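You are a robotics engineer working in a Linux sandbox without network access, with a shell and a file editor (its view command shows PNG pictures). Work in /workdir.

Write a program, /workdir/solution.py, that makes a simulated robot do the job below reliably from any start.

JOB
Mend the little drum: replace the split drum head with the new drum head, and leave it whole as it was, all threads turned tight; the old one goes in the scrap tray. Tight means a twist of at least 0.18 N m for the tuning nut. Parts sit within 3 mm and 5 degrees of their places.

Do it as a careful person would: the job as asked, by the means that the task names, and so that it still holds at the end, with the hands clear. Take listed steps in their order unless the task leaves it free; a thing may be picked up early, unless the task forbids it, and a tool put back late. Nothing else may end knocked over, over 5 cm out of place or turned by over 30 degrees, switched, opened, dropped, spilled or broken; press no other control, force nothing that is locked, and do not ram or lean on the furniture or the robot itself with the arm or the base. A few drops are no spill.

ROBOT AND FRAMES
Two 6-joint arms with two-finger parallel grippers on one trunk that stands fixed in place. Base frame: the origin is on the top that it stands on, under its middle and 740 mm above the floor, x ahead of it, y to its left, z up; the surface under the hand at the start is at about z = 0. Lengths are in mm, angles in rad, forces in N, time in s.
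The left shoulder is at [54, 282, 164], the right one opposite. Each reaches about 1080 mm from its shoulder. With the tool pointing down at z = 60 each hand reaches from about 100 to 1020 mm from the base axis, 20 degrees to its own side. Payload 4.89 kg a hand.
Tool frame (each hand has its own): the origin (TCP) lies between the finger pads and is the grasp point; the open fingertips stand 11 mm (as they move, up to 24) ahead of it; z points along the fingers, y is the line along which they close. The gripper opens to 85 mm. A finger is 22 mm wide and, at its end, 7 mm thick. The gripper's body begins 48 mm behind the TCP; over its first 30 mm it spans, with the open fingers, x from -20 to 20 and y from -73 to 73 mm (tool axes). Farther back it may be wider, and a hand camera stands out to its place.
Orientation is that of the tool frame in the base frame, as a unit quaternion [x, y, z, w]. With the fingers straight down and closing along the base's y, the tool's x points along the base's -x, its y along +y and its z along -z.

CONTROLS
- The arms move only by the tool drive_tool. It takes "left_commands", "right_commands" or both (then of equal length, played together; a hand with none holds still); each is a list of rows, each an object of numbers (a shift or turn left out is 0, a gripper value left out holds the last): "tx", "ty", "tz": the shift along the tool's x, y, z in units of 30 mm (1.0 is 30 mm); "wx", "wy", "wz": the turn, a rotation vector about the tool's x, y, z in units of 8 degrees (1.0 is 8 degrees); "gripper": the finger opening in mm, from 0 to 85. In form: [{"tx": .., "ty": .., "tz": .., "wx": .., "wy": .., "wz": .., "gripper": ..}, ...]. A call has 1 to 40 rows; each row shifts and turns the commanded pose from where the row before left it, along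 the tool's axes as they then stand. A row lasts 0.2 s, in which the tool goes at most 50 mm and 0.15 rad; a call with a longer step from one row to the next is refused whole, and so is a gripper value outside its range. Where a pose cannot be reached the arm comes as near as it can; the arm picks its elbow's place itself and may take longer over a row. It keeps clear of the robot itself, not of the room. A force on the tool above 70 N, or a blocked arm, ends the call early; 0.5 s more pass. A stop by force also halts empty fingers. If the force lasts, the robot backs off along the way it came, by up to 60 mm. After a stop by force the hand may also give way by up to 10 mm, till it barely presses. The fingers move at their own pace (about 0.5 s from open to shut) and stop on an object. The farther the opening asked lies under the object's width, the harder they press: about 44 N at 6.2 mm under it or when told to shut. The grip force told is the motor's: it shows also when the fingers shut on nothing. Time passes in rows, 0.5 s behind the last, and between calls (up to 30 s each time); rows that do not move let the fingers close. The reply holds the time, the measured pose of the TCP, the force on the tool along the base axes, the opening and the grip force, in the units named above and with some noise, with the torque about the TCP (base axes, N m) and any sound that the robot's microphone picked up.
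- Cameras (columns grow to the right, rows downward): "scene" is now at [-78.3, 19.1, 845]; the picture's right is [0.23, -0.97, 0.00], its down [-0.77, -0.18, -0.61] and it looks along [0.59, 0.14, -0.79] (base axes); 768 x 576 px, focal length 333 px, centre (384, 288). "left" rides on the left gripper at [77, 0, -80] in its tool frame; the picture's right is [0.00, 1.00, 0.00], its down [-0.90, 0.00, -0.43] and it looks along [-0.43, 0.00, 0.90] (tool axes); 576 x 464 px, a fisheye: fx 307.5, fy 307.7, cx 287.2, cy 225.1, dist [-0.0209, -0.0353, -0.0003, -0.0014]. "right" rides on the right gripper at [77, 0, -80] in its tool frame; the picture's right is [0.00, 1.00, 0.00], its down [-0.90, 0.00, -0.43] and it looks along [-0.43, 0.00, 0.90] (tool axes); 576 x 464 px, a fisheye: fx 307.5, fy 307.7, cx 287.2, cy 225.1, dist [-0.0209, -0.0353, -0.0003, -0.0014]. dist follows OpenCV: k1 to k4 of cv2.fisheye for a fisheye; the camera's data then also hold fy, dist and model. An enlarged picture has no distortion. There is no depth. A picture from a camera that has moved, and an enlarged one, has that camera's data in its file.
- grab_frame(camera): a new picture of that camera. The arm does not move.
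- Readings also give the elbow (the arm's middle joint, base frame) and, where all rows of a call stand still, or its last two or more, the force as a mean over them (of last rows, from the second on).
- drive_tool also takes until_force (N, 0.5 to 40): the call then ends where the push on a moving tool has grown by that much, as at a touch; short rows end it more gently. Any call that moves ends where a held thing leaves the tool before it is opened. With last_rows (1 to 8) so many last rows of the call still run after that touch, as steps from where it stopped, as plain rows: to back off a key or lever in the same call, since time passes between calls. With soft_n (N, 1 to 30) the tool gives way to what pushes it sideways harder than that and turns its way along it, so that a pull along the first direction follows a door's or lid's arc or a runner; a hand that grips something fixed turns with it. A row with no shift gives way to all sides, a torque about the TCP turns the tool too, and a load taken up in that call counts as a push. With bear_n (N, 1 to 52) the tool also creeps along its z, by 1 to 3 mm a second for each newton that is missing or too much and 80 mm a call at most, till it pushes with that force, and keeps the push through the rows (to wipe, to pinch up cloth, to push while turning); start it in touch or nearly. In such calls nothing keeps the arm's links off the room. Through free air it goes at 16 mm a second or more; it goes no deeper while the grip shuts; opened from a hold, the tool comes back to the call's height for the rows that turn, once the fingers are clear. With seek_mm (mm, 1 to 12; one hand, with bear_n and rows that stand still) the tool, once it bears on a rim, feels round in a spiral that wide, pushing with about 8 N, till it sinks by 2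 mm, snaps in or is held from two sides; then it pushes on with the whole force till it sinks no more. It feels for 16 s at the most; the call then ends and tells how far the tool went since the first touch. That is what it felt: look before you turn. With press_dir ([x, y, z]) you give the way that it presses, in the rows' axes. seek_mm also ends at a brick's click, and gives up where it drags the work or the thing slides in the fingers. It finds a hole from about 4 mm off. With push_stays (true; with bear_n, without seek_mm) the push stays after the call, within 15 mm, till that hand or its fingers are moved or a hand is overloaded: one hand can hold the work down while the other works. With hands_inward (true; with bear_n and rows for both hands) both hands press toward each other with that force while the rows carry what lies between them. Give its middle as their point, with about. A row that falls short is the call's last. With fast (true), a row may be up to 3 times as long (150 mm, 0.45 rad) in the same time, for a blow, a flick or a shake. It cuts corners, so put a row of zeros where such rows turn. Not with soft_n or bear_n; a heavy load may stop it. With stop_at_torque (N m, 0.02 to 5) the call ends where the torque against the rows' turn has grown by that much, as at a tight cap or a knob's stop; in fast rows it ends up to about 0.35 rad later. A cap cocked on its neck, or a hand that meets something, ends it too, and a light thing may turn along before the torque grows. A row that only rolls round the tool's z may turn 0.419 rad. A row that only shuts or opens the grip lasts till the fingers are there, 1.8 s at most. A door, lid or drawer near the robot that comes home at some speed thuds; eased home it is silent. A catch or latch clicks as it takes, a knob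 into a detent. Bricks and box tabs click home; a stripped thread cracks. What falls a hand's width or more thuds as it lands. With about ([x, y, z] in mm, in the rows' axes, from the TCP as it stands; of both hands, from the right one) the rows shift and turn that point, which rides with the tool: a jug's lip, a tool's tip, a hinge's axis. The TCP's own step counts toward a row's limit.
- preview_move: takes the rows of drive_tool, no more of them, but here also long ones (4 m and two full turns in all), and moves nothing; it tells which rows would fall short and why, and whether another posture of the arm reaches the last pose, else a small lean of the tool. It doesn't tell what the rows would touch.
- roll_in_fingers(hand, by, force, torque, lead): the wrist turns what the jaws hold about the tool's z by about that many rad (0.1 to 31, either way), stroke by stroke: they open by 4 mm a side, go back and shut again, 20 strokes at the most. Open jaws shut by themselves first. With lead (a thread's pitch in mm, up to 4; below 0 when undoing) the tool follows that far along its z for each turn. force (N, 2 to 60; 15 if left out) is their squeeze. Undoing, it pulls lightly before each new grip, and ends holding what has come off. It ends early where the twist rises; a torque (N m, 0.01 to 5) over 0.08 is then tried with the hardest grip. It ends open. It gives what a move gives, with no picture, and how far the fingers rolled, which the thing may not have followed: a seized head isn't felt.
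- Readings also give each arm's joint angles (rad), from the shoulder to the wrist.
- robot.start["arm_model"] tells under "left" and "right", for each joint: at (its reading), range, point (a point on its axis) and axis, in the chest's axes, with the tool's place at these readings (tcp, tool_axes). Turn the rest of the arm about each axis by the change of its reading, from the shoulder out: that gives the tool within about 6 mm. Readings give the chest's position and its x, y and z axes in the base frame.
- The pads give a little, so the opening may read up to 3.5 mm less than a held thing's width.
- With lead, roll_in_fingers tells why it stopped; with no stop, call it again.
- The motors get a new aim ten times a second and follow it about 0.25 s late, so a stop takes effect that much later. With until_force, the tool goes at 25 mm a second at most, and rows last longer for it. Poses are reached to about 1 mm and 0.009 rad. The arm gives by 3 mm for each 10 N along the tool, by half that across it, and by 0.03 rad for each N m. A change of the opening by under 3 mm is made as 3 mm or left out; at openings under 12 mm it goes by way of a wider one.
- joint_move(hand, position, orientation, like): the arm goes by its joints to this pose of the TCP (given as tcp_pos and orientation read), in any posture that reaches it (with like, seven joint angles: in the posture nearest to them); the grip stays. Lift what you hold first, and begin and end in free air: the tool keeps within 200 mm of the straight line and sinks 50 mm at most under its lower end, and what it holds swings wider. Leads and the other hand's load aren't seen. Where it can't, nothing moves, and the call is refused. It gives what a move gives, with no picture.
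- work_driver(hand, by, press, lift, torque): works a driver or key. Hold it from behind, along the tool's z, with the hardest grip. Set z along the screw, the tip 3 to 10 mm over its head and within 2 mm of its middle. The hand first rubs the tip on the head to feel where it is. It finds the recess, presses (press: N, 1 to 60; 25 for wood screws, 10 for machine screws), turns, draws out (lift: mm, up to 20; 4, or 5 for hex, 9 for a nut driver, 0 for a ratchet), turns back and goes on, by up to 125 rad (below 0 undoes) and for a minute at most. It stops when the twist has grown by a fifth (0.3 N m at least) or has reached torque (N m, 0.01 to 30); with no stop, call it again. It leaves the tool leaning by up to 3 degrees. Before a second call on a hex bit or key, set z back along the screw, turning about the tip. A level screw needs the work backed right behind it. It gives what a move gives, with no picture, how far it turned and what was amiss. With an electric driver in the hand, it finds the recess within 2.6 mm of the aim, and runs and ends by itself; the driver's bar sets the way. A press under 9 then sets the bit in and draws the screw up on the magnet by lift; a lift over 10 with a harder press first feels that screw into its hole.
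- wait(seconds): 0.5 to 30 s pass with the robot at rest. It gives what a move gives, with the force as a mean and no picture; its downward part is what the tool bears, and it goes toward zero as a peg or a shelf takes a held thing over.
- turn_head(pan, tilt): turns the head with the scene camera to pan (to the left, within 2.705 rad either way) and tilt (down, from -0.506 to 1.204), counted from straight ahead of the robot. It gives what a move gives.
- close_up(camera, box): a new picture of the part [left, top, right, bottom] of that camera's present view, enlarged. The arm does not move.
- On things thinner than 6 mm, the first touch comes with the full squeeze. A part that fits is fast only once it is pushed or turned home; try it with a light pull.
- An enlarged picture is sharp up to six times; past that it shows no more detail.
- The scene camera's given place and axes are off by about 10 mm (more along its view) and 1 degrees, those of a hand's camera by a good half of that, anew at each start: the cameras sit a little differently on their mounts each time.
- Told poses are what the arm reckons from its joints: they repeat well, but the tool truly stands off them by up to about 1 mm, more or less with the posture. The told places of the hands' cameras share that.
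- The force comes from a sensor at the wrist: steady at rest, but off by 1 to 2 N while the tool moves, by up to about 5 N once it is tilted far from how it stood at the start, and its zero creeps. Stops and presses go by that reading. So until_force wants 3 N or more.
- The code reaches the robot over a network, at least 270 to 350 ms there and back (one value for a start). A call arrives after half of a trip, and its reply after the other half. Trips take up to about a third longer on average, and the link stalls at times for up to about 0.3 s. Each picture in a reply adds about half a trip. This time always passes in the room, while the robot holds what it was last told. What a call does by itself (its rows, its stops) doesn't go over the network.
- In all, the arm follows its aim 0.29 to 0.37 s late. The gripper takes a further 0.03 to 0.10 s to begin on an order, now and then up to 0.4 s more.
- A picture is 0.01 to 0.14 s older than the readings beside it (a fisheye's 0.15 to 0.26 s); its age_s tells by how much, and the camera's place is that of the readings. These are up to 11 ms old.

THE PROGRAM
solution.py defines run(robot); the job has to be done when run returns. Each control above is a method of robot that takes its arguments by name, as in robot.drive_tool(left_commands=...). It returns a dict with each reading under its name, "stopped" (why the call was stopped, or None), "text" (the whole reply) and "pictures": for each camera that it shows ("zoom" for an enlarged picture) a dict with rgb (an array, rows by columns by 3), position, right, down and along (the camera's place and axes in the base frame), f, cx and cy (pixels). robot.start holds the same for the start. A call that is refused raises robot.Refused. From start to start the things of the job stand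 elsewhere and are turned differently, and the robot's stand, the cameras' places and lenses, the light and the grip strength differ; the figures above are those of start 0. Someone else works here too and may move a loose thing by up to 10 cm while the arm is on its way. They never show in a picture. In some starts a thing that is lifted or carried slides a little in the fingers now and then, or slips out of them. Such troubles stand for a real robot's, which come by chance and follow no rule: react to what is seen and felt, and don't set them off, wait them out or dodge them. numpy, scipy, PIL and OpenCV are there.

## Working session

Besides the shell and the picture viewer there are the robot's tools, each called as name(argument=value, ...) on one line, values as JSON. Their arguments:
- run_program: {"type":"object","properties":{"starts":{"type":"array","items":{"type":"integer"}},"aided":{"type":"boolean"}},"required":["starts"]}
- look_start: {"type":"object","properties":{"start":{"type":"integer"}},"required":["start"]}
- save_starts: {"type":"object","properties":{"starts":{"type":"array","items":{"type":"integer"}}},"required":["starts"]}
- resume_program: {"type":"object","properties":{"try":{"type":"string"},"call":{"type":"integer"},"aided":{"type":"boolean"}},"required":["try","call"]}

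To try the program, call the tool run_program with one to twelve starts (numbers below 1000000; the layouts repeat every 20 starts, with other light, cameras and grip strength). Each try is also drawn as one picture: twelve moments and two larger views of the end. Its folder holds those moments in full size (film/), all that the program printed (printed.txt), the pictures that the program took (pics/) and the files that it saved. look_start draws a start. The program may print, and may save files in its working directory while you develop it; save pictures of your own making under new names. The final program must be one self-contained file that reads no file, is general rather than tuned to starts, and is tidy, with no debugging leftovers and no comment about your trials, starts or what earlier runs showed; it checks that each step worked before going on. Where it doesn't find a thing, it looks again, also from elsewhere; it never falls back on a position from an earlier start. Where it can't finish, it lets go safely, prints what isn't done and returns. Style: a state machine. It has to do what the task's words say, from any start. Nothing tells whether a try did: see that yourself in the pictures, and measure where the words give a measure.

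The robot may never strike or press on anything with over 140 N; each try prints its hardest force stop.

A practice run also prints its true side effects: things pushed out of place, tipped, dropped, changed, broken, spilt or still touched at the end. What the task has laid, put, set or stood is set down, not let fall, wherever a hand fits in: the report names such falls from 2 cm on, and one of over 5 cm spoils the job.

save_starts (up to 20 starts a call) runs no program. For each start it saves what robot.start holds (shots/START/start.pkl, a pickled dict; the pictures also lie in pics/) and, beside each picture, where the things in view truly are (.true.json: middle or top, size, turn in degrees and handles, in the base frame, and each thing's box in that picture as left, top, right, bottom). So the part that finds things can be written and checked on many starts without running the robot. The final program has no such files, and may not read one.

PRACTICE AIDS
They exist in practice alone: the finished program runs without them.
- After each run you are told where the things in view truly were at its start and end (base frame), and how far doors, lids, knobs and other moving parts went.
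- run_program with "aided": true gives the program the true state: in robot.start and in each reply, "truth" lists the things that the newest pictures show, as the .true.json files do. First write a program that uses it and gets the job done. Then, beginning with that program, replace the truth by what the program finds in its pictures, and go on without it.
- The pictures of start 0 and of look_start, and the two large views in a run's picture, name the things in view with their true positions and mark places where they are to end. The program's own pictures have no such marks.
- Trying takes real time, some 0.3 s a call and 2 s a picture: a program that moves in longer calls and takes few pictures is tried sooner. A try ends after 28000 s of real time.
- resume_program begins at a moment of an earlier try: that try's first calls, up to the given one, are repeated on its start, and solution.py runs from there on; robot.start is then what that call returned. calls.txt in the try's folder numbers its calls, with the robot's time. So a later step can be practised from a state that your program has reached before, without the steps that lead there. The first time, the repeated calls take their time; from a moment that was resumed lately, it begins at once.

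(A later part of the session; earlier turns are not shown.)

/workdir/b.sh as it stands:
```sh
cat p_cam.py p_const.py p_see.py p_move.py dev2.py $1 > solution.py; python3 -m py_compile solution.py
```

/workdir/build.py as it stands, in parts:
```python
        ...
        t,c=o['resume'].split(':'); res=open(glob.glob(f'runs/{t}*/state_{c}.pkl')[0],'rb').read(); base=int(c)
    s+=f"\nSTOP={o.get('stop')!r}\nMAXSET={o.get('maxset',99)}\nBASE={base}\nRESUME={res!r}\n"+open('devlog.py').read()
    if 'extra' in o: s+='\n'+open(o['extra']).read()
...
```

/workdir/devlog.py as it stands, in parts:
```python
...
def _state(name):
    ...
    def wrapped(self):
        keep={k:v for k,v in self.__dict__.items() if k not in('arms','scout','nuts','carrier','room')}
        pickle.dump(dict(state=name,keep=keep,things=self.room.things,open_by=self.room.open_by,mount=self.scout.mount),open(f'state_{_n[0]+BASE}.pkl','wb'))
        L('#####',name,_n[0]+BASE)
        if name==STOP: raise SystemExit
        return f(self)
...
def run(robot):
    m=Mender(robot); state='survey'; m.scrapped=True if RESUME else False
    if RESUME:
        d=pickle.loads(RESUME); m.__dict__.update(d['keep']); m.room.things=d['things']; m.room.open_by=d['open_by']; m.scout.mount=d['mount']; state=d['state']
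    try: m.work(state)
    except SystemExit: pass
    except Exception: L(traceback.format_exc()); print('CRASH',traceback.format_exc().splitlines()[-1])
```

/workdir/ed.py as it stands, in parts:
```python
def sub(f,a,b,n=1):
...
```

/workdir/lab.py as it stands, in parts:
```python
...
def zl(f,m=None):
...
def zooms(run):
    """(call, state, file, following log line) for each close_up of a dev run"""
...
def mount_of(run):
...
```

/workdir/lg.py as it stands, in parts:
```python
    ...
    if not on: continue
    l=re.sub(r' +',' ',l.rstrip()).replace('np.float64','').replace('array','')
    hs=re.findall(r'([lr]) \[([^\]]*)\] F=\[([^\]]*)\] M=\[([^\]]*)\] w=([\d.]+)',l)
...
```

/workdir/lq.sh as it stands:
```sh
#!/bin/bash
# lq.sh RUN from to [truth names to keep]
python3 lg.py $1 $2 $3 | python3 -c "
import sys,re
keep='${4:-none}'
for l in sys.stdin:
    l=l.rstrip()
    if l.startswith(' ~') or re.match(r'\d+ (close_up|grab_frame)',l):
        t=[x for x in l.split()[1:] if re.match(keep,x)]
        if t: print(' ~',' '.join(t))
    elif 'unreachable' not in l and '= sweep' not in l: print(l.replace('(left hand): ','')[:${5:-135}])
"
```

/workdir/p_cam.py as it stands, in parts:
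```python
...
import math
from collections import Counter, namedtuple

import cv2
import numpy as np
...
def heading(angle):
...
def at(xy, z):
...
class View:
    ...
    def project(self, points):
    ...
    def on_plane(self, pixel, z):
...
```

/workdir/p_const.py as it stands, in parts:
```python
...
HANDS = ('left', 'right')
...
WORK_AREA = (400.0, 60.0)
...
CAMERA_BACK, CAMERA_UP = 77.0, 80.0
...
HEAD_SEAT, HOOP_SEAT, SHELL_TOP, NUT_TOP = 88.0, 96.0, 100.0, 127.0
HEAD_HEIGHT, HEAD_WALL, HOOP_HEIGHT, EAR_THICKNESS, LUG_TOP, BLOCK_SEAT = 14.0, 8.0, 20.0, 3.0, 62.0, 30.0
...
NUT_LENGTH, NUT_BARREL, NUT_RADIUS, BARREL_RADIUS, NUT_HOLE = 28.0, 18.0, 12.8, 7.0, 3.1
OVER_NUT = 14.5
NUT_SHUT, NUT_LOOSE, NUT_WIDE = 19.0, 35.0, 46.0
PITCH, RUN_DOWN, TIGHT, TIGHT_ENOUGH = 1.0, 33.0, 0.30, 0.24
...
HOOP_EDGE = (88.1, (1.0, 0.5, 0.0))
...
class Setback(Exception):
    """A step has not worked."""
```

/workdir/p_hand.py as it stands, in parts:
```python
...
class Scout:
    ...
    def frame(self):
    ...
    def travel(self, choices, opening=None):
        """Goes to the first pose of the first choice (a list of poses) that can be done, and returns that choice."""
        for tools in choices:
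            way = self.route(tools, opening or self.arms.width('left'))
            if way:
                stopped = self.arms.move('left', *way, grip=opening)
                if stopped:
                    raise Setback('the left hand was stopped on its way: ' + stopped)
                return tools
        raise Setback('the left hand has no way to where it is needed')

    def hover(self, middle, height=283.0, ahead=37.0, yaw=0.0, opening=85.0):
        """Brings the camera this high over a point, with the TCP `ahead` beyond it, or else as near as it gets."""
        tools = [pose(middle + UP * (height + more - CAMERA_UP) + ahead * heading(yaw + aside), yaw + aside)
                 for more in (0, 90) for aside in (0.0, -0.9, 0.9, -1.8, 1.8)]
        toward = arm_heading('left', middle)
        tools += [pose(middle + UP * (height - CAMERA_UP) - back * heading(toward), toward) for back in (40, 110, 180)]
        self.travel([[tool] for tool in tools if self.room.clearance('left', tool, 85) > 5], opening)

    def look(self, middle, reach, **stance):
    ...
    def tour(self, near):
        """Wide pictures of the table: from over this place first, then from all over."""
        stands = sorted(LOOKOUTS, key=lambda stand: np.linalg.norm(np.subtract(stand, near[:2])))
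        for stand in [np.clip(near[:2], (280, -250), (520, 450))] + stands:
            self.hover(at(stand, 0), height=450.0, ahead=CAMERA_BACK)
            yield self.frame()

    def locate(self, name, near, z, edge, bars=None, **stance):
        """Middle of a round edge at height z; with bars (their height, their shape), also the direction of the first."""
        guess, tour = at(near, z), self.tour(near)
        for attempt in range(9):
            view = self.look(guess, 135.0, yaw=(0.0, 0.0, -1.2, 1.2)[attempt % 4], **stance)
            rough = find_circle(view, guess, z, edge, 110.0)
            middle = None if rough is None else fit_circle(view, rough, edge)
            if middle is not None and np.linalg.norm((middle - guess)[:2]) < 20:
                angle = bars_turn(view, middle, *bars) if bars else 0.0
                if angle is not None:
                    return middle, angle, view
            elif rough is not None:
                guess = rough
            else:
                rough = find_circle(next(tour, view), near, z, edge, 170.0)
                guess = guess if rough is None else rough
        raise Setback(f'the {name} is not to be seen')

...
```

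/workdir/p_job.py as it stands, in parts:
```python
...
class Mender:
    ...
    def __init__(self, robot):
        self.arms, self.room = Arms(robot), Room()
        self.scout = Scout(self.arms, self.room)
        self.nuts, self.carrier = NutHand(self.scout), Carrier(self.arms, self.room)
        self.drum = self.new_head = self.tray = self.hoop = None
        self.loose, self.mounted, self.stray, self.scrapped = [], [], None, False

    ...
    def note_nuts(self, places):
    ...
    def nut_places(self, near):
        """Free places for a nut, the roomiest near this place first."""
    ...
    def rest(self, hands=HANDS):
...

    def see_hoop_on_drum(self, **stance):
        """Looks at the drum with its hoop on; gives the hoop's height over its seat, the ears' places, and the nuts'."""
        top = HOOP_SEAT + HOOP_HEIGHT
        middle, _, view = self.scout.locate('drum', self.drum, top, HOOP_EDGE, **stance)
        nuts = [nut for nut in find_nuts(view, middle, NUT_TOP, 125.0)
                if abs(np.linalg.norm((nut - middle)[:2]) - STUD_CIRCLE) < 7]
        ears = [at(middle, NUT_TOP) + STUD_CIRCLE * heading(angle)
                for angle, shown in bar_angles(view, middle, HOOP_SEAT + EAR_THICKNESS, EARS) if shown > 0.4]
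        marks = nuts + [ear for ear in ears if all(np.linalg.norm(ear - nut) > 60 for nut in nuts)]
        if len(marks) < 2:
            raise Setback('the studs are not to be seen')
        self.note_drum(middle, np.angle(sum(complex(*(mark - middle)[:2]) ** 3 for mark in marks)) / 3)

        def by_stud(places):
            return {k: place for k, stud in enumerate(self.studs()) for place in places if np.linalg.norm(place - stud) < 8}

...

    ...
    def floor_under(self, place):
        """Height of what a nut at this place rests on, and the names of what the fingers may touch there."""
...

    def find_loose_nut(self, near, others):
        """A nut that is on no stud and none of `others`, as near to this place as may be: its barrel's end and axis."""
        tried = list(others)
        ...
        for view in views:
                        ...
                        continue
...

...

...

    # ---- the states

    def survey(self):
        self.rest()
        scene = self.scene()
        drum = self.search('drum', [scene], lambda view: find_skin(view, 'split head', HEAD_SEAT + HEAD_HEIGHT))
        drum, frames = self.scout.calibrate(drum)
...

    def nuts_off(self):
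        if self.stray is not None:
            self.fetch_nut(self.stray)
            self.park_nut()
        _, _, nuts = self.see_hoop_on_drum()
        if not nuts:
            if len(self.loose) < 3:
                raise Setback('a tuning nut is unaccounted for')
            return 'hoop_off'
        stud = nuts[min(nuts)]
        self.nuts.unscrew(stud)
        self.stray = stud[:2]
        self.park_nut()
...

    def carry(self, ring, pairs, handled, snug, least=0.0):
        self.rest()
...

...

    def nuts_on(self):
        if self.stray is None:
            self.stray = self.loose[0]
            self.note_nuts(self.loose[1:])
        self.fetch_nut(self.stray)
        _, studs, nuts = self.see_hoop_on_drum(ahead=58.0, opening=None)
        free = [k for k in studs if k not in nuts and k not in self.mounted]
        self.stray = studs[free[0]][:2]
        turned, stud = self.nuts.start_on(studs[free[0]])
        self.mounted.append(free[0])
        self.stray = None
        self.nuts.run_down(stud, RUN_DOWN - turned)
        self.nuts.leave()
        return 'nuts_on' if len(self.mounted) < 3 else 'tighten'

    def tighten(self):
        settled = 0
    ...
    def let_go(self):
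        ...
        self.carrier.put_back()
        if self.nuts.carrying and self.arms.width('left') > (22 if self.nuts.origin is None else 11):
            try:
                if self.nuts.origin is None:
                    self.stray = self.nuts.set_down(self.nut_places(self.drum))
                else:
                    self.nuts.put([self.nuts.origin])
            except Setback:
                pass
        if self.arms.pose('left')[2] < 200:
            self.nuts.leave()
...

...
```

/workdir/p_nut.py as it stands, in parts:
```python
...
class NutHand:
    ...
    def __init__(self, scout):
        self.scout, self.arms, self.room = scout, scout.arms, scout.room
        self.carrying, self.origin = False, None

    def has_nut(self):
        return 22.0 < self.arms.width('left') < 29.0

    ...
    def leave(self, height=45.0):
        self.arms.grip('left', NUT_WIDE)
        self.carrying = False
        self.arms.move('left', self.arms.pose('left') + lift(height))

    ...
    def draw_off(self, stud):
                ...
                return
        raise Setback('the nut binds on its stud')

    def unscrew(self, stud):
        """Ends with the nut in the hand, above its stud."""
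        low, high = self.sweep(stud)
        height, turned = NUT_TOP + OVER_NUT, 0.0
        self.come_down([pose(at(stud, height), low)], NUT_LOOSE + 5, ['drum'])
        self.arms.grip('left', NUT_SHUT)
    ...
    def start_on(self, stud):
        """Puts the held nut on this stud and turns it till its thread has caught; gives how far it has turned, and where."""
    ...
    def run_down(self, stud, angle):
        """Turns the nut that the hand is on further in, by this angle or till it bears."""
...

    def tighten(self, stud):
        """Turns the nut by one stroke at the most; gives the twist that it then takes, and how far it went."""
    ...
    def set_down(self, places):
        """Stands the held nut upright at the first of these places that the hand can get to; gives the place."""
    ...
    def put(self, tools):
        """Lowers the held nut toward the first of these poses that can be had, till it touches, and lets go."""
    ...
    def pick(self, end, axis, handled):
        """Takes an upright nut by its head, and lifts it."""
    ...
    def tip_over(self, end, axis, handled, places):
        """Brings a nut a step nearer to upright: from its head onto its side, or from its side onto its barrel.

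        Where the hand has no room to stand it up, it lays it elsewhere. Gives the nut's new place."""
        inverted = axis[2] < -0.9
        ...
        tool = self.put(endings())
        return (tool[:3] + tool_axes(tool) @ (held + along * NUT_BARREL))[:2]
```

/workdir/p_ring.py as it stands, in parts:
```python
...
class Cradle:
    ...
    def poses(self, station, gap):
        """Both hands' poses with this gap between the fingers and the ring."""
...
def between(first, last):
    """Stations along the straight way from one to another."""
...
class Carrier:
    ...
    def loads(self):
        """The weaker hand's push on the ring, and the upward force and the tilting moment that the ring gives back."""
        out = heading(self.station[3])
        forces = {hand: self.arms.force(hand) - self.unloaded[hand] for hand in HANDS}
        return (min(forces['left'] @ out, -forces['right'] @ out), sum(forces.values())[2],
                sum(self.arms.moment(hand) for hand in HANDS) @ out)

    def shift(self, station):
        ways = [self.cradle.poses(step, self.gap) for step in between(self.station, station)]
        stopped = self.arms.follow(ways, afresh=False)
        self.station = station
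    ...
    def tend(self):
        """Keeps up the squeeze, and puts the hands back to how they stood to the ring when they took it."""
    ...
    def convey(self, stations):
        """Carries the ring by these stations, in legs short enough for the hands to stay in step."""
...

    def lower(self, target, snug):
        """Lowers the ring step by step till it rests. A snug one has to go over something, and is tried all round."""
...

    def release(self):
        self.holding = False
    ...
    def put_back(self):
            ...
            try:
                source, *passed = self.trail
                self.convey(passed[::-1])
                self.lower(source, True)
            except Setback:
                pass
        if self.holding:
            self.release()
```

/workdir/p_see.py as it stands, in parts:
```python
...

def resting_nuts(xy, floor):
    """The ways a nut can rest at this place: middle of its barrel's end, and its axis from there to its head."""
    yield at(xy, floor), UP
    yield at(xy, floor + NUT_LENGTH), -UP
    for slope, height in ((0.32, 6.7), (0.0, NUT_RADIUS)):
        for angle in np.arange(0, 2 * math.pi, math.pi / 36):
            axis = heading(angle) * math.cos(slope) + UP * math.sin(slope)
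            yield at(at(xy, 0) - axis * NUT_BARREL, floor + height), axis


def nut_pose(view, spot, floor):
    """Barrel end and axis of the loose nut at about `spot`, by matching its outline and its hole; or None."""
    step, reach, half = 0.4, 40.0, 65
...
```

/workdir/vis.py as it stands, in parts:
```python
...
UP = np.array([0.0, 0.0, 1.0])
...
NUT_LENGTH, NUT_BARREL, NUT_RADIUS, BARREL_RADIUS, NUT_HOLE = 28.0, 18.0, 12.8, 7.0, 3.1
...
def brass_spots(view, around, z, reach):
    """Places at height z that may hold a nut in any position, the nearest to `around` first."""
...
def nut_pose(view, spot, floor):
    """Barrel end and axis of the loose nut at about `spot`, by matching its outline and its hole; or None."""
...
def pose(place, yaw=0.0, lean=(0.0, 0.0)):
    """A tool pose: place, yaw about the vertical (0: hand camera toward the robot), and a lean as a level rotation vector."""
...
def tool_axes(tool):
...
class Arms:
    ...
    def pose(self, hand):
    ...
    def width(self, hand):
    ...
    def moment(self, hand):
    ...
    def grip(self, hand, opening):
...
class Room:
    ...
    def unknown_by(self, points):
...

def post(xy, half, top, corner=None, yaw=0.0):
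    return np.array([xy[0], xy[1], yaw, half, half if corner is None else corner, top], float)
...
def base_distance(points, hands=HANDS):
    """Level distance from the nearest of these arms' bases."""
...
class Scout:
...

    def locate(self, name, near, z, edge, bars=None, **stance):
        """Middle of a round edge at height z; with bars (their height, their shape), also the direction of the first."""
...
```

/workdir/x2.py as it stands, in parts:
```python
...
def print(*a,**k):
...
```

View /workdir/v/a.png

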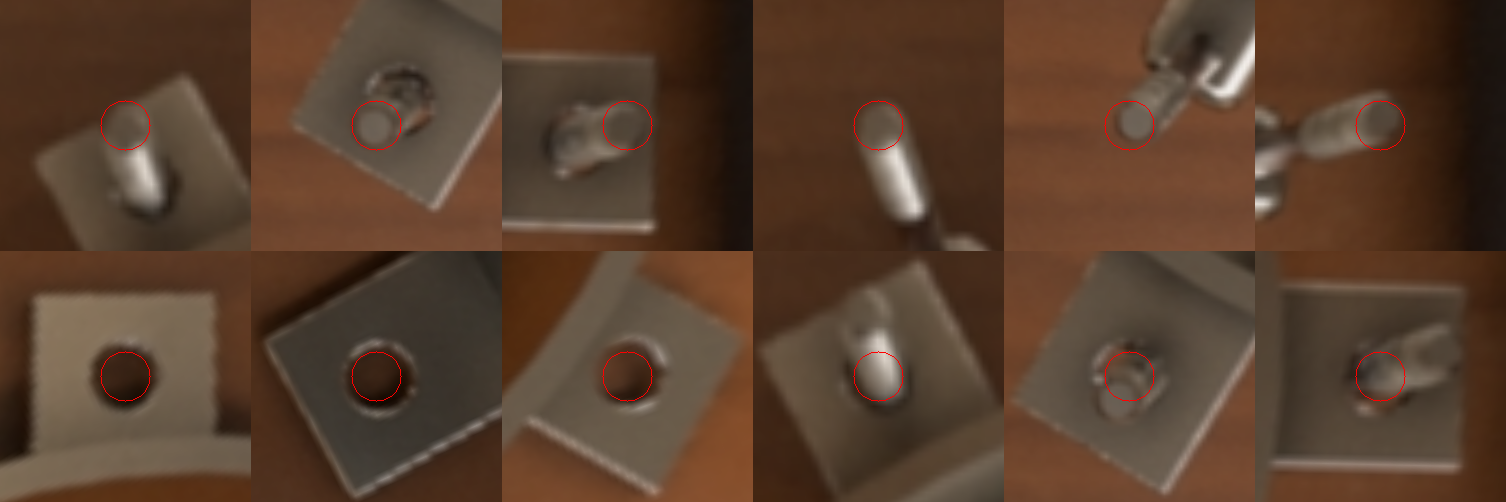

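```bash
cd /workdir && ./lq.sh 026_start26 482 560 'tuningn' 130 | cut -c1-130 | grep -vE "regrip|run_down"; python3 st.py 026 | grep -E "start(26|38)" | sed 's/.* no4[0-9][0-9] \[/[/' 
```

```text
482 leave l 407.9 223.1 187.3 -2.53 F -0.4 0.3 -1.2 M -0.04 -0.08 -0.01 w 46.4
##### nuts_on 482
484 hover>travel l 657.1 500.9 216.7 0.00 F -0.2 0.6 -0.9 M -0.08 -0.05 0.00 w 85.1
487 hover>travel l 626.3 500.1 108.5 0.00 F 0.1 0.2 -1.0 M -0.02 0.01 -0.01 w 85.1
 = find_loose_nut [([618.33, 499.79, 0. ]), ([0., 0., 1.])]
 ~ tuningn[555,484,17]y79t119
490 come_down>travel l 618.5 500.0 66.8 -0.01 F -0.2 -0.3 -0.9 M 0.05 -0.05 0.00 w 46.4
 ~ tuningn[570,478,10]y60t73
491 come_down>settle l 618.3 500.0 66.5 0.00 F 0.2 0.2 -1.4 M -0.01 0.00 0.00 w 46.4
492 come_down>settle l 618.5 499.9 66.6 0.00 F -0.3 0.2 -0.6 M -0.02 -0.06 0.00 w 46.4
493 pick>come_down l 618.4 499.9 43.1 0.00 F -0.3 0.0 0.0 M 0.01 -0.04 0.01 w 46.4
494 pick>grip l 618.4 499.9 43.0 0.00 F 0.1 -0.3 0.2 M 0.06 0.01 0.02 w 19.1
!!!!! setback the fingers closed on no nut
495 leave>grip l 618.4 499.9 43.0 0.00 F -0.1 -0.1 0.3 M 0.03 -0.01 0.00 w 46.4
496 let_go>leave l 617.6 499.9 87.6 0.00 F -0.7 -0.5 -1.5 M 0.08 -0.10 0.00 w 46.4
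497 let_go>rest c 409.9 -114.4 359.9 dz-0.6 d891.0 sq 0 -1 side -1 1 up -1.7 0.2 Mo -0.02 Ms -0.00 -0.19
##### nuts_on 497
499 hover>travel l 653.6 501.3 216.4 0.00 F -0.8 0.2 -1.3 M -0.01 -0.13 -0.01 w 85.1
502 hover>travel l 571.6 480.6 107.9 0.00 F -0.8 0.1 -0.6 M 0.00 -0.13 0.00 w 85.1
 = find_loose_nut [([580.62, 471.77, 6.7 ]), ([-0.86, 0.4 , 0.31])]
505 come_down>travel l 557.3 482.7 65.5 -0.44 F -0.3 -0.6 -1.0 M 0.06 -0.09 0.03 w 40.0
506 come_down>settle l 556.3 483.8 64.3 -0.44 F -0.5 0.1 -0.2 M -0.01 -0.09 0.02 w 40.0
507 come_down>settle l 557.6 482.8 65.2 -0.44 F -0.3 -0.1 -1.2 M -0.01 -0.09 0.03 w 40.0
508 tip_over>come_down l 557.0 482.7 30.8 -0.44 F -0.7 -0.3 -0.7 M 0.04 -0.13 0.03 w 40.0
 ~ tuningn[570,477,10]y59t73
509 tip_over>grip l 557.0 482.6 30.5 -0.43 F -0.1 0.0 -1.0 M 0.02 -0.06 0.00 w 24.0
 ~ tuningn[570,477,71]y59t73
510 fetch_nut>tip_over l 556.9 482.5 91.0 -0.43 F -0.6 1.2 -1.7 M -0.18 -0.10 -0.03 w 24.0
 ~ tuningn[560,480,26]y-178t1
512 put>travel l 553.9 493.9 45.6 1.98 F -0.5 0.5 -1.7 M -0.15 -0.05 0.09 w 24.0
 ~ tuningn[560,479,14]y-178t1
513 tip_over>put l 553.9 492.9 33.6 1.99 F -0.4 1.4 -0.9 M -0.26 -0.09 0.06 w 24.0 ST 7 the force on the tool changed
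 ~ tuningn[560,479,14]y-178t0
514 leave>grip l 554.3 493.2 33.6 1.99 F -0.2 0.9 -1.0 M -0.19 -0.03 0.04 w 46.4
 ~ tuningn[495,64,114]y42t0
515 put>leave l 554.3 492.9 78.4 1.99 F -0.9 1.1 -1.1 M -0.22 -0.08 0.10 w 46.4
517 hover>travel l 597.0 479.3 217.1 -0.00 F -1.1 1.5 -0.9 M -0.22 -0.16 -0.01 w 85.1
520 hover>travel l 568.9 480.1 109.2 -0.00 F -0.6 1.0 -0.1 M -0.12 -0.10 0.02 w 85.1
 = find_loose_nut [([558.98, 479.61, 0. ]), ([0., 0., 1.])]
523 come_down>travel l 558.5 480.1 66.2 0.01 F -0.4 -0.3 -0.1 M 0.06 -0.07 0.01 w 46.4
524 come_down>settle l 559.8 479.2 66.0 -0.00 F -0.1 0.3 -0.3 M -0.03 -0.03 0.00 w 46.4
525 come_down>settle l 558.5 480.1 67.1 -0.00 F -1.0 0.4 -0.4 M -0.05 -0.14 -0.02 w 46.4
526 pick>come_down l 559.0 479.2 42.5 -0.00 F -0.1 0.0 -0.7 M 0.02 -0.01 0.02 w 46.4
527 pick>grip l 558.9 479.1 42.6 -0.00 F 0.0 -0.2 -0.3 M 0.02 -0.02 0.01 w 26.0
 ~ tuningn[465,118,291]y-178t0
529 hover>travel l 464.7 118.3 319.4 -0.00 F -0.6 0.0 -1.6 M 0.01 -0.10 0.00 w 26.0
 = locate [([404.95, 119. , 115.57]), 0.0, '']
 = see_hoop_on_drum [(-0.43), {0: ([495.61, 64.25, 127. ]), 1: ([407.85, 223.93, 127. ]), 2: ([312.8 , 68.66, 127. ])}, {0: ([495.
 ~ tuningn[408,224,114]y57t0 tuningn[313,69,135]y-79t0
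532 start_on>travel l 313.3 68.6 164.2 1.73 F -0.1 -0.3 -0.9 M 0.04 -0.02 0.01 w 26.0
 ~ tuningn[312,69,135]y-79t0
533 start_on>settle l 312.4 68.3 163.6 1.73 F -0.1 -0.1 -1.0 M 0.02 -0.03 0.01 w 26.0
534 start_on>settle l 313.7 68.6 163.1 1.73 F -0.4 -0.4 -0.6 M 0.07 -0.07 0.01 w 26.0
 ~ tuningn[494,64,114]y42t0 tuningn[408,224,114]y56t0 tuningn[313,70,119]y-79t0
535 start_on l 312.6 69.1 147.6 1.72 F 0.5 0.9 0.0 M -0.08 0.00 0.01 w 26.0 ST 11 the force on the tool changed
 ~ tuningn[313,69,118]y12t0
536 start_on l 312.7 69.2 147.1 -3.00 F 2.2 0.5 -1.0 M 0.04 -0.13 0.04 w 26.0
 ~ tuningn[312,69,118]y12t0
537 start_on>pulls_off l 312.5 69.5 147.1 -3.00 F -1.7 1.5 -1.0 M 0.02 -0.09 -0.02 w 26.0 ST 3 the force on the tool changed
538 start_on>pulls_off l 312.5 69.2 147.1 -2.99 F -2.1 4.1 -0.2 M -0.08 -0.11 0.02 w 26.0
 = start_on [(4.72), ([312.7, 69.2, 147.1])]
 ~ tuningn[408,224,114]y57t0
 ~ tuningn[312,69,117]y103t0
 ~ tuningn[312,69,117]y-167t0
 ~ tuningn[494,64,114]y42t0
 ~ tuningn[312,69,116]y-76t0
 ~ tuningn[313,69,116]y-76t0
 ~ tuningn[313,69,115]y14t0
 ~ tuningn[312,69,115]y14t0
 ~ tuningn[312,69,114]y104t0
 ~ tuningn[408,224,114]y57t0
 ~ tuningn[312,69,114]y105t0
 ~ tuningn[312,69,114]y-165t0
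557 leave>grip l 312.5 69.4 142.4 -2.99 F -1.1 -0.1 -0.9 M 0.02 -0.16 0.00 w 45.5
 ~ tuningn[494,64,114]y42t0
558 leave l 312.4 69.2 186.8 -2.99 F -0.9 0.6 -1.1 M -0.06 -0.14 -0.01 w 46.0
##### tighten 558
560 hover>travel l 442.0 119.1 319.4 -0.01 F -1.0 0.1 -0.8 M 0.00 -0.15 0.01 w 85.1
[494:the fingers closed on no nut] no497 t558 T0.0/4.01 T0.0/4.01 T0.0/4.01 T0.3/1.26 T0.36/0.98 T0.33/1.39 T0.58/0.55 T0.36/0.28 i657 end 664
[459:the fingers closed on no nut] no462 no540 t581 T0.0/4.01 T0.0/4.01 T0.0/4.01 T0.3/1.22 T0.39/1.17 T0.36/1.11 T0.5/0.48 T0.35/0.4 i682 end 689
```

```bash
cd /workdir && ./lq.sh 026_start38 449 540 'tuningn' 130 | cut -c1-130 | grep -vE "regrip|run_down" | head -110
```

```text
449 leave l 453.1 102.3 187.3 -2.77 F -0.3 -0.3 -1.1 M 0.02 -0.04 -0.01 w 46.4
##### nuts_on 449
451 hover>travel l 596.1 600.1 219.3 0.00 F -0.1 -0.8 0.4 M 0.09 -0.03 0.00 w 85.2
454 hover>travel l 569.7 599.8 108.9 0.00 F -0.9 0.6 0.2 M -0.11 -0.13 0.01 w 85.2
 = find_loose_nut [([559.52, 599.63, 0. ]), ([0., 0., 1.])]
 ~ tuningn[616,617,18]y108t173
457 come_down>travel l 559.7 599.6 66.2 0.00 F -0.3 0.0 0.4 M -0.04 -0.04 0.00 w 46.4
458 pick>come_down l 559.5 599.8 42.7 0.00 F -0.9 -0.8 1.0 M 0.08 -0.13 0.01 w 46.4
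459 pick>grip l 559.5 599.8 42.7 0.00 F -0.6 -0.8 0.9 M 0.09 -0.09 0.00 w 19.2
!!!!! setback the fingers closed on no nut
460 leave>grip l 559.5 599.8 42.7 0.00 F -0.8 -0.6 0.4 M 0.06 -0.11 0.00 w 46.4
461 let_go>leave l 558.8 599.9 88.3 0.00 F 0.0 -0.3 0.1 M 0.02 -0.01 -0.01 w 46.4
462 let_go>rest c 409.8 -114.9 360.1 dz-0.1 d890.4 sq -0 -0 side -0 -0 up -0.2 -0.4 Mo -0.01 Ms 0.04 0.03
##### nuts_on 462
464 hover>travel l 597.0 599.2 215.6 0.00 F -0.1 -0.5 -0.2 M 0.03 -0.05 0.01 w 85.2
467 hover>travel l 624.9 620.0 109.6 0.00 F -0.4 -0.4 0.7 M 0.04 -0.07 0.00 w 85.2
 = find_loose_nut [([624.87, 620.88, 28. ]), ([-0., -0., -1.])]
470 come_down>travel l 613.3 620.8 70.7 0.00 F -0.2 0.7 0.4 M -0.13 0.02 -0.04 w 40.0
471 come_down>settle l 614.0 620.4 71.5 0.00 F -0.4 0.8 0.2 M -0.14 -0.01 -0.06 w 40.0
472 come_down>settle l 613.6 621.2 71.5 -0.01 F 0.1 0.4 0.7 M -0.08 0.08 -0.03 w 40.0
473 tip_over>come_down l 613.1 621.2 37.2 0.00 F 0.1 0.6 1.0 M -0.11 0.10 -0.04 w 40.0
 ~ tuningn[627,622,14]y113t180
474 tip_over>grip l 613.1 621.2 37.2 0.00 F -0.2 0.5 1.5 M -0.07 0.08 -0.02 w 12.8
 ~ tuningn[627,622,74]y113t180
475 fetch_nut>tip_over l 613.0 621.3 96.6 0.00 F -0.2 0.7 -1.1 M -0.13 -0.02 -0.05 w 12.8
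 ~ tuningn[621,616,27]y4t95
477 put>travel l 621.5 594.0 42.0 -1.53 F -0.8 0.2 0.6 M -0.19 -0.09 -0.11 w 12.8
 ~ tuningn[621,617,13]y3t91
478 tip_over>put l 621.3 594.5 27.8 -1.53 F -1.5 0.7 -0.3 M -0.11 -0.13 -0.18 w 12.8 ST 8 the force on the tool changed
 ~ tuningn[621,612,10]y-4t73
479 leave>grip l 621.3 594.4 28.0 -1.53 F -1.3 0.3 0.0 M -0.04 -0.11 -0.16 w 46.4
480 put>leave l 621.7 594.4 72.9 -1.53 F 0.0 0.6 0.7 M -0.14 -0.01 -0.05 w 46.4
482 hover>travel l 657.3 620.0 217.2 0.00 F 0.2 -0.4 -0.5 M 0.03 0.01 0.00 w 85.2
485 hover>travel l 624.9 618.3 109.3 0.00 F 0.0 -0.3 0.9 M 0.00 -0.02 0.02 w 85.2
 = find_loose_nut [([617.23, 596.87, 12.8 ]), ([0.09, 1. , 0. ])]
488 come_down>travel l 619.8 628.9 60.7 -1.65 F -0.2 -1.4 -0.1 M 0.13 -0.04 0.04 w 40.0
489 come_down>settle l 620.5 629.0 60.8 -1.67 F -0.1 -0.9 0.0 M 0.06 -0.03 0.03 w 40.4
490 come_down>settle l 619.5 629.4 61.8 -1.66 F -0.2 -0.7 -0.1 M 0.03 -0.05 0.03 w 40.4
491 tip_over>come_down l 620.3 629.8 27.8 -1.66 F -0.6 -1.2 -0.2 M 0.07 -0.07 0.06 w 40.0
 ~ tuningn[619,610,10]y-11t73
492 tip_over>grip l 620.3 629.8 27.9 -1.66 F -0.7 -1.1 0.0 M 0.09 -0.08 0.07 w 24.0
 ~ tuningn[619,610,70]y-11t73
493 fetch_nut>tip_over l 620.3 629.9 87.5 -1.66 F 0.6 -1.6 -1.2 M 0.10 0.07 -0.04 w 24.0
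 ~ tuningn[454,102,114]y89t0 tuningn[621,618,27]y-168t18
495 put>travel l 610.9 632.8 47.0 2.17 F -0.3 0.3 -0.5 M -0.07 0.01 0.03 w 24.0
 ~ tuningn[621,618,15]y-168t17 tuningn[501,1,14]y158t0
496 tip_over>put l 611.2 632.6 35.3 2.17 F -0.4 -0.4 0.7 M -0.07 -0.04 0.10 w 24.0 ST 7 the force on the tool changed
 ~ tuningn[624,615,14]y-169t0
497 leave>grip l 611.2 632.6 35.3 2.17 F -0.4 -0.2 -0.2 M -0.07 -0.02 0.08 w 46.4
498 put>leave l 611.2 632.4 79.7 2.17 F -0.3 -0.3 -1.5 M -0.21 -0.11 0.04 w 46.4
500 hover>travel l 656.5 620.2 217.4 0.00 F 0.1 -0.5 -0.2 M 0.04 -0.01 -0.01 w 85.2
503 hover>travel l 624.5 615.9 109.4 0.00 F 0.2 -0.6 1.1 M 0.05 0.03 0.01 w 85.2
 = find_loose_nut [([622.75, 614.1 , 0. ]), ([0., 0., 1.])]
506 come_down>travel l 622.6 613.7 66.3 0.00 F -0.1 -0.8 1.1 M 0.10 -0.02 0.01 w 46.4
507 come_down>settle l 622.5 613.8 66.3 0.00 F 0.0 -1.2 0.9 M 0.14 -0.01 0.02 w 46.4
508 pick>come_down l 623.4 615.2 42.8 -0.01 F 0.0 -1.3 0.6 M 0.16 -0.01 0.02 w 46.4
 ~ tuningn[623,615,14]y-168t0
509 pick>grip l 623.4 615.2 42.7 -0.01 F -0.1 -1.0 0.7 M 0.14 -0.03 0.02 w 25.2
 ~ tuningn[406,102,288]y-167t0
511 hover>travel l 406.3 101.7 317.0 0.00 F -0.2 0.0 -0.8 M -0.02 -0.02 0.01 w 25.2
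 = locate [([347.36, 102.74, 115.66]), 0.0, '']
 = see_hoop_on_drum [(-0.34), {0: ([453.45, 102.47, 127. ]), 1: ([295.58, 194.08, 127. ]), 2: ([293.93, 12.35, 127. ])}, {0: ([453
 ~ tuningn[297,193,135]y-52t0
514 start_on>travel l 296.9 193.6 164.3 2.01 F 0.3 -0.5 0.5 M 0.03 0.03 0.02 w 25.2
 ~ tuningn[296,194,134]y-52t0
515 start_on>settle l 295.4 194.6 163.1 2.01 F 0.4 -0.4 0.1 M 0.03 0.03 0.00 w 25.2
 ~ tuningn[296,193,134]y-52t0
516 start_on>settle l 295.4 193.4 162.7 2.01 F 0.2 -0.3 -0.1 M 0.02 0.02 0.01 w 25.2
 ~ tuningn[453,103,114]y90t0 tuningn[296,193,119]y-48t0
517 start_on l 295.4 193.7 147.8 2.01 F -0.9 -0.8 0.7 M 0.08 -0.14 -0.02 w 24.8 ST 11 the force on the tool changed
 ~ tuningn[296,193,118]y48t0 tuningn[501,1,14]y158t0
518 start_on l 295.2 193.3 147.2 -2.69 F -0.4 0.3 -0.2 M -0.02 -0.02 0.04 w 24.0
519 start_on>pulls_off l 295.1 193.3 147.2 -2.69 F -0.9 -0.4 -0.8 M 0.01 0.03 0.01 w 24.0 ST 3 the force on the tool changed
520 start_on>pulls_off l 295.1 193.3 147.2 -2.69 F -0.9 -0.8 0.1 M 0.02 0.00 0.01 w 24.0
 = start_on [(4.7), ([295.2, 193.3, 147.2])]
 ~ tuningn[296,193,117]y138t0
 ~ tuningn[295,193,117]y138t0
 ~ tuningn[295,193,117]y-132t0
 ~ tuningn[295,193,116]y-42t0
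 ~ tuningn[295,193,115]y48t0
 ~ tuningn[295,193,115]y47t0
 ~ tuningn[453,103,114]y90t0
 ~ tuningn[296,194,114]y138t0 tuningn[501,1,14]y158t0
 ~ tuningn[453,104,114]y90t0 tuningn[295,193,114]y138t0
 ~ tuningn[295,193,114]y-132t0
539 leave>grip l 295.0 193.0 142.1 -2.70 F 0.9 -1.0 0.1 M 0.12 0.12 0.01 w 46.4
540 leave l 294.9 193.2 186.6 -2.70 F -0.7 -1.3 -0.1 M 0.15 -0.10 -0.01 w 46.4
##### nuts_on 540
```

```bash
cd /workdir && grep -hoE "tuningn\[[-0-9]+,[-0-9]+,(9|1[0-3])\]y-?[0-9]+t[0-9]+" runs/0*/log.txt | sed -E 's/.*,([0-9]+)\]y-?[0-9]+t/z\1 t/' | sort | uniq -c; grep -lE "tuningn\[[-0-9]+,[-0-9]+,1[23]\]y-?[0-9]+t(89|90|91)" runs/0*/log.txt
```

```text
      4 z10 t73
      1 z12 t75
      6 z12 t90
      1 z13 t91
runs/023_start3/log.txt
runs/025_start3/log.txt
runs/026_start38/log.txt
```

```bash
cd /workdir && grep -nE "tuningn\[[-0-9]+,[-0-9]+,1[23]\]y-?[0-9]+t(89|90|91)|find_loose_nut" runs/023_start3/log.txt runs/025_start3/log.txt | sed 's/array//g' | cut -c1-200
```

```text
runs/023_start3/log.txt:529:   = find_loose_nut [([519.42, 520.51,   0.  ]), ([0., 0., 1.])]
runs/023_start3/log.txt:532:   ~ tuningn[427,560,12]y-31t90
runs/023_start3/log.txt:545:   = find_loose_nut [([432.82, 572.9 ,  12.8 ]), ([-0.5 , -0.87,  0.  ])]
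runs/025_start3/log.txt:1:373 grab_frame newdrum[314,158,95]y-169t0 drumhoo[325,165,106]y-57t0 tuningn[427,560,12]y-31t90 tuningn[479,599,14]y23t0 tuningn[400,659,14]y113t0 splitdr[351,-131,11]y-74t0
runs/025_start3/log.txt:7:   = find_loose_nut [([432.82, 573.3 ,  12.8 ]), ([-0.5 , -0.87,  0.  ])]
runs/025_start3/log.txt:10:   ~ tuningn[426,561,12]y-31t90
runs/025_start3/log.txt:16:   ~ tuningn[478,423,12]y19t90
runs/025_start3/log.txt:18:   ~ tuningn[478,423,12]y20t90
runs/025_start3/log.txt:25:   = find_loose_nut [([473.04, 436.91,  12.8 ]), ([ 0.34, -0.94,  0.  ])]
runs/025_start3/log.txt:29:   ~ tuningn[477,423,12]y20t90
runs/025_start3/log.txt:45:   = find_loose_nut [([480.46, 420.78,   0.  ]), ([0., 0., 1.])]
runs/025_start3/log.txt:108:   = find_loose_nut [([479.14, 600.12,   0.  ]), ([0., 0., 1.])]
runs/025_start3/log.txt:177:   = find_loose_nut [([399.1 , 659.59,   0.  ]), ([0., 0., 1.])]
```

```bash
cd /workdir && cat ed.py && mkdir -p bak && cp p_*.py bak/ && cat > e13.py <<'E'
from ed import *
sub('p_const.py','''    """A step has not worked."""
''','''    """A step has not worked."""


class NoWay(Setback):
    """The hand cannot get to a place; it has not moved."""
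''')
sub('p_hand.py',"raise Setback('the left hand has no way","raise NoWay('the left hand has no way")
sub('p_hand.py','''            self.hover(at(stand, 0), height=450.0, ahead=CAMERA_BACK)
            yield self.frame()
''','''            with suppress(NoWay):
                self.hover(at(stand, 0), height=450.0, ahead=CAMERA_BACK)
                yield self.frame()
''')
sub('p_cam.py','from collections import Counter, namedtuple\n','from collections import Counter, namedtuple\nfrom contextlib import suppress\n')
sub('p_hand.py','yaw=0.0, opening=85.0):','yaw=0.0):')
sub('p_hand.py',"85) > 5], opening)","85) > 5], 85.0)")
sub('p_hand.py',"bars=None, **stance):","bars=None):")
sub('p_hand.py',"[attempt % 4], **stance)","[attempt % 4])")

sub('p_ring.py','''        """The weaker hand's push on the ring, and the upward force and the tilting moment that the ring gives back."""''',
 '''        """The weaker hand's push on the ring, and the upward force that the ring gives back."""''')
sub('p_ring.py','''        return (min(forces['left'] @ out, -forces['right'] @ out), sum(forces.values())[2],
                sum(self.arms.moment(hand) for hand in HANDS) @ out)
''','''        return min(forces['left'] @ out, -forces['right'] @ out), sum(forces.values())[2]
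''')
sub('p_ring.py','''    def shift(self, station):
        ways = [self.cradle.poses(step, self.gap) for step in between(self.station, station)]
''','''    def shift(self, station, by=None):
        ways = [self.cradle.poses(step, self.gap) for step in by or between(self.station, station)]
''')
s=open('p_ring.py').read()
a=s.index('    def lower(self'); b=s.index('    def release(self')
s=s[:a]+'''    def rub(self, radius):
        """Slides the ring once round a small circle while it bears on a rim, so that it drops over it."""
        middle, count = self.station, 14 + 4 * round(radius)
        circle = [middle + np.append(radius * heading(2 * math.pi * k / count), 0.006 * (-1) ** k) for k in range(count + 1)]
        self.shift(middle, circle + [middle] * 2)

    def lower(self, target, snug):
        """Lowers the ring step by step till it rests. A snug one has to go over something, and is rubbed onto it."""
        target = target + (0, 0, 0 if snug else max(-self.cradle.lowest, 0), 0)
        radii = [1.2, 2.2, 3.2, 1.7, 4.2, 2.7] if snug else []
        self.shift(target + (0, 0, 29, 0))
        self.tend()
        hanging = self.loads()[1]
        for height in range(26, -5, -3):
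            self.shift(target + (0, 0, height, 0))
            while self.loads()[1] - hanging > 5:
                if height < (3 if radii else 8):
                    return
                if not radii:
                    raise Setback('the ring does not go down to its place')
                self.rub(radii.pop(0))
        raise Setback('the ring finds nothing to rest on')

'''+s[b:]
sub2=lambda s,x,y:(s.replace(x,y) if s.count(x)==1 else 1/0)
s=sub2(s,'''            try:
                source, *passed = self.trail
                self.convey(passed[::-1])
                self.lower(source, True)
            except Setback:
                pass
''','''            with suppress(Setback):
                source, *passed = self.trail
                self.convey(passed[::-1])
                self.lower(source, True)
''')
open('p_ring.py','w').write(s)

sub('p_nut.py','''        self.carrying, self.origin = False, None

    def has_nut''','''        self.carrying, self.origin = False, None
        self.last_seen = np.array(WORK_AREA)

    def has_nut''')
sub('p_nut.py','''        self.arms.grip('left', NUT_WIDE)
        self.carrying = False
''','''        if self.carrying:
            self.carrying, self.last_seen = False, self.arms.pose('left')[:2]
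        self.arms.grip('left', NUT_WIDE)
''')
sub('p_nut.py','''        raise Setback('the nut binds on its stud')''','''        self.carrying = False
        raise Setback('the nut binds on its stud')''')
sub('p_nut.py','''        height, turned = NUT_TOP + OVER_NUT, 0.0
''','''        height, turned, self.last_seen = NUT_TOP + OVER_NUT, 0.0, stud[:2]
''')
sub('p_nut.py','''Gives the nut's new place."""''','''"""''')
sub('p_nut.py','''it lays it elsewhere. """''','''it lays it elsewhere."""''')
sub('p_nut.py','''        return (tool[:3] + tool_axes(tool) @ (held + along * NUT_BARREL))[:2]''','''        self.last_seen = (tool[:3] + tool_axes(tool) @ (held + along * NUT_BARREL))[:2]''')

sub('p_job.py','''self.loose, self.mounted, self.stray, self.scrapped = [], [], None, False''','''self.loose, self.mounted, self.scrapped = [], set(), False''')
sub('p_job.py','def see_hoop_on_drum(self, **stance):','def see_hoop_on_drum(self):')
sub('p_job.py','top, HOOP_EDGE, **stance)','top, HOOP_EDGE)')
s=open('p_job.py').read()
a=s.index('    def find_loose_nut'); b=s.index('    # ---- the states')
s=s[:a]+'''    def find_loose_nut(self):
        """The barrel's end and the axis of a nut that is on no stud and not one of those noted as standing about."""
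        near, tried = self.nuts.last_seen, list(self.loose)
        for view in self.scout.tour(near, first_height=300.0):
            for level in (0.0, BLOCK_SEAT + HEAD_HEIGHT, HEAD_SEAT + HEAD_HEIGHT):
                for spot in brass_spots(view, near, level + 14, 520.0):
                    floor = self.floor_under(spot)[0]
                    seen = view.on_plane(view.project(spot), NUT_TOP - 8)
                    if (abs(floor - level) > 20 or self.room.unknown_by(spot) < -25 or base_distance(spot) < 110
                            or np.linalg.norm(self.studs() - seen, axis=1).min() < 25
                            or any(np.linalg.norm(spot[:2] - place) < 22 for place in tried)):
                        continue
                    tried.append(spot[:2])
                    with suppress(NoWay):
                        close = self.scout.look(at(spot, floor + 14), 45.0, height=175.0, ahead=5.0)
                        found = nut_pose(close, at(spot, floor + 14), floor)
                        if found:
                            return found
        raise Setback('a tuning nut is not to be found')

    def fetch_nut(self):
        """Finds a loose nut, rights it if need be, and takes it."""
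        for _ in range(6):
            end, axis = self.find_loose_nut()
            self.nuts.last_seen = place = (end + axis * NUT_BARREL)[:2]
            handled = self.floor_under(place)[1]
            if axis[2] > 0.9:
                self.nuts.pick(end, axis, handled)
                return
            self.nuts.tip_over(end, axis, handled, self.nut_places(place))
        raise Setback('a tuning nut does not stay upright')

    def park_nut(self):
        self.note_nuts(self.loose + [self.nuts.set_down(self.nut_places(self.drum))])

'''+s[b:]
a=s.index('    def nuts_off'); b=s.index('    def carry(')
s=s[:a]+'''    def nuts_off(self):
        _, _, nuts = self.see_hoop_on_drum()
        if len(nuts) + len(self.loose) < 3:
            self.fetch_nut()
        elif nuts:
            self.nuts.unscrew(nuts[min(nuts)])
        else:
            return 'hoop_off'
        self.park_nut()
        return 'nuts_off'

'''+s[b:]
a=s.index('    def nuts_on'); b=s.index('    def tighten(')
s=s[:a]+'''    def nuts_on(self):
        _, studs, nuts = self.see_hoop_on_drum()
        free = [k for k in studs if k not in nuts and k not in self.mounted]
        if not free:
            return 'tighten'
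        if len(self.loose) >= len(free):
            self.nuts.last_seen = self.loose[0]
            self.note_nuts(self.loose[1:])
        self.fetch_nut()
        turned, stud = self.nuts.start_on(studs[free[0]])
        self.mounted.add(free[0])
        self.nuts.run_down(stud, RUN_DOWN - turned)
        self.nuts.leave()
        return 'nuts_on'

'''+s[b:]
a=s.index('        if self.nuts.carrying and self.arms.width'); b=s.index('        self.rest()\n\n    def work')
s=s[:a]+'''        if self.nuts.carrying and self.arms.width('left') > (22 if self.nuts.origin is None else 11):
            with suppress(Setback):
                if self.nuts.origin is None:
                    self.park_nut()
                else:
                    self.nuts.put([self.nuts.origin])
        if self.nuts.carrying or self.arms.pose('left')[2] < 200:
            self.nuts.leave()
'''+s[b:]
open('p_job.py','w').write(s)
E
python3 e13.py && git status 2>/dev/null | head -1; grep -n "stray" p_*.py
```

```text
def sub(f,a,b,n=1):
    s=open(f).read(); assert s.count(a)>=1,(f,a); open(f,'w').write(s.replace(a,b) if n==0 else s.replace(a,b,n))
def between(f,a,b,new):
    s=open(f).read(); i=s.index(a); j=s.index(b,i+1) if b else len(s); open(f,'w').write(s[:i]+new+s[j:])
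```

```bash
cd /workdir && cat > e13.py <<'E'
from ed import *
sub('p_job.py','self.scout.tour(near, first_height=300.0)','self.scout.look_about(near)')
sub('p_hand.py','''    def locate(self''','''    def look_about(self, near):
        """A close picture of this place, then those of a tour."""
        with suppress(NoWay):
            yield self.look(at(near, 14), 150.0)
        yield from self.tour(near)

    def locate(self''')
E
python3 e13.py && python3 build.py final && cat > t11.py <<'E'
from lab import *
import vis
old=vis.resting_nuts
def new(xy,floor):
    yield at(xy, floor), UP
    yield at(xy, floor + NUT_LENGTH), -UP
    for angle in np.arange(0, 2 * math.pi, math.pi / 36):
        axis = heading(angle) * math.cos(0.16) + UP * math.sin(0.16)
        yield at(at(xy, 0) - axis * NUT_BARREL, floor + 9.7), axis
np.set_printoptions(precision=2,suppress=True)
for run in ('023_start3','025_start3','026_start26','026_start38'):
    m=mount_of(run)
    for c,st,f,l in zooms(run):
        if 'find_loose' not in l: continue
        nums=[float(x) for x in re.findall(r'-?\d+\.\d*',l)]
        end,ax=np.array(nums[:3]),np.array(nums[3:6])
        if ax[2]>0.9 and c>60 and run!='026_start38': continue
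        v=zl(f,m); spot=at(end+ax*16,14)
        out=[]
        for fn in (old,new):
            vis.resting_nuts=fn; r=vis.nut_pose(v,spot,0.0)
            out.append(None if r is None else (r[0]+r[1]*23, round(math.degrees(math.atan2(r[1][1],r[1][0]))), round(r[1][2],2)))
        print(run,c,*out)
E
python3 t11.py | sed 's/array//g; s/np.float64//g'
```

```text
023_start3 378 (([421.52, 553.05,  12.8 ]), -120, (0.0)) (([421.95, 552.71,  13.36]), -120, (0.16))
025_start3 379 (([421.12, 553.05,  12.8 ]), -120, (0.0)) (([421.19, 552.94,  13.36]), -125, (0.16))
025_start3 395 (([479.77, 415.04,  12.8 ]), -75, (0.0)) (([480.97, 414.43,  13.36]), -70, (0.16))
026_start26 503 (([560.96, 480.98,  13.94]), 155, (0.31)) (([560.62, 481.06,  13.36]), 160, (0.16))
026_start38 414 (([379.21, 580.3 ,  23.  ]), 0, (1.0)) (([379.21, 580.3 ,  23.  ]), 0, (1.0))
026_start38 455 (([559.48, 599.66,  23.  ]), 0, (1.0)) (([559.48, 599.66,  23.  ]), 0, (1.0))
026_start38 468 (([624.84, 620.91,   5.  ]), -180, (-1.0)) (([624.84, 620.91,   5.  ]), -180, (-1.0))
026_start38 486 (([619.51, 620.25,  12.8 ]), 85, (0.0)) (([619.07, 620.21,  13.36]), 90, (0.16))
026_start38 504 (([622.71, 614.12,  23.  ]), 0, (1.0)) (([622.71, 614.12,  23.  ]), 0, (1.0))
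026_start38 546 (([499.85,   1.05,  23.  ]), 0, (1.0)) (([499.85,   1.05,  23.  ]), 0, (1.0))
```

```bash
cd /workdir && cat > e13.py <<'E'
from ed import *
between('p_see.py','def resting_nuts','def nut_pose','''def resting_nuts(xy, floor):
    """The ways a nut can rest at this place: middle of its barrel's end, and its axis from there to its head.

    On its side it lies level or with its barrel down; the slope taken here is half way between."""
    yield at(xy, floor), UP
    yield at(xy, floor + NUT_LENGTH), -UP
    for angle in np.arange(0, 2 * math.pi, math.pi / 36):
        axis = heading(angle) * math.cos(0.16) + UP * math.sin(0.16)
        yield at(at(xy, 0) - axis * NUT_BARREL, floor + 9.7), axis


''')
sub('devlog.py',"mount=self.scout.mount)","mount=self.scout.mount,last=self.nuts.last_seen)")
sub('devlog.py',"state=d['state']","state=d['state']; m.mounted=set(m.mounted); m.nuts.last_seen=d.get('last',m.nuts.last_seen)")
E
python3 e13.py && python3 build.py dev resume=026_start25:329 stop=nuts_on maxset=2
```

```text
(no output)
```

resume_program(try="026_start25", call=329, aided=true)

```text
start 25: the program ran to its end; ended at 731 s after 72 calls; force stops 0; side effects: none; picture: runs/027_start25/film.png
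truly, at the start (base frame, mm): drum shell middle [362.0, 99.0, 58.0], turned -60.0 degrees; new drum head middle [375.0, 398.0, 37.0], turned -178.0 degrees; drum hoop middle [363.0, 100.0, 106.0], turned -60.0 degrees; tuning nut middle [442.0, 146.0, 113.0], turned -60.0 degrees; tuning nut middle [260.0, 145.0, 113.0], turned -60.0 degrees; tuning nut middle [352.0, -12.0, 113.0], turned -60.0 degrees; split drum head middle [351.0, 93.0, 95.0], turned -60.0 degrees; scrap top [350.0, -180.0, 4.0], turned -90.0 degrees; drum leaflet middle [632.0, -16.0, 133.0], turned -94.0 degrees; stock box middle [710.0, 500.0, 28.0], turned -89.0 degrees; scrap tray middle [350.0, -180.0, 15.0], turned -90.0 degrees
truly, at the end (base frame, mm): drum shell middle [362.0, 100.0, 58.0], turned -61.0 degrees; new drum head middle [350.0, 95.0, 95.0], turned -150.0 degrees; drum hoop middle [363.0, 101.0, 106.0], turned -61.0 degrees; tuning nut middle [599.0, 340.0, 14.0], turned 67.0 degrees; tuning nut middle [519.0, 579.0, 14.0], turned 67.0 degrees; tuning nut middle [339.0, 639.0, 14.0], turned 112.0 degrees; split drum head middle [353.0, -182.0, 11.0], turned -45.0 degrees; scrap top [352.0, -181.0, 4.0], turned -90.0 degrees; drum leaflet middle [632.0, -16.0, 133.0], turned -94.0 degrees; scrap tray middle [352.0, -181.0, 15.0], turned -90.0 degrees; round block middle [375.0, 398.0, 21.0], turned -178.0 degrees; single sleeve middle [638.0, -401.0, 10.0], turned -89.0 degrees; single sleeve middle [643.0, -397.0, 6.0], turned -89.0 degrees; single sleeve middle [644.0, -404.0, 2.0], turned -93.0 degrees
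```

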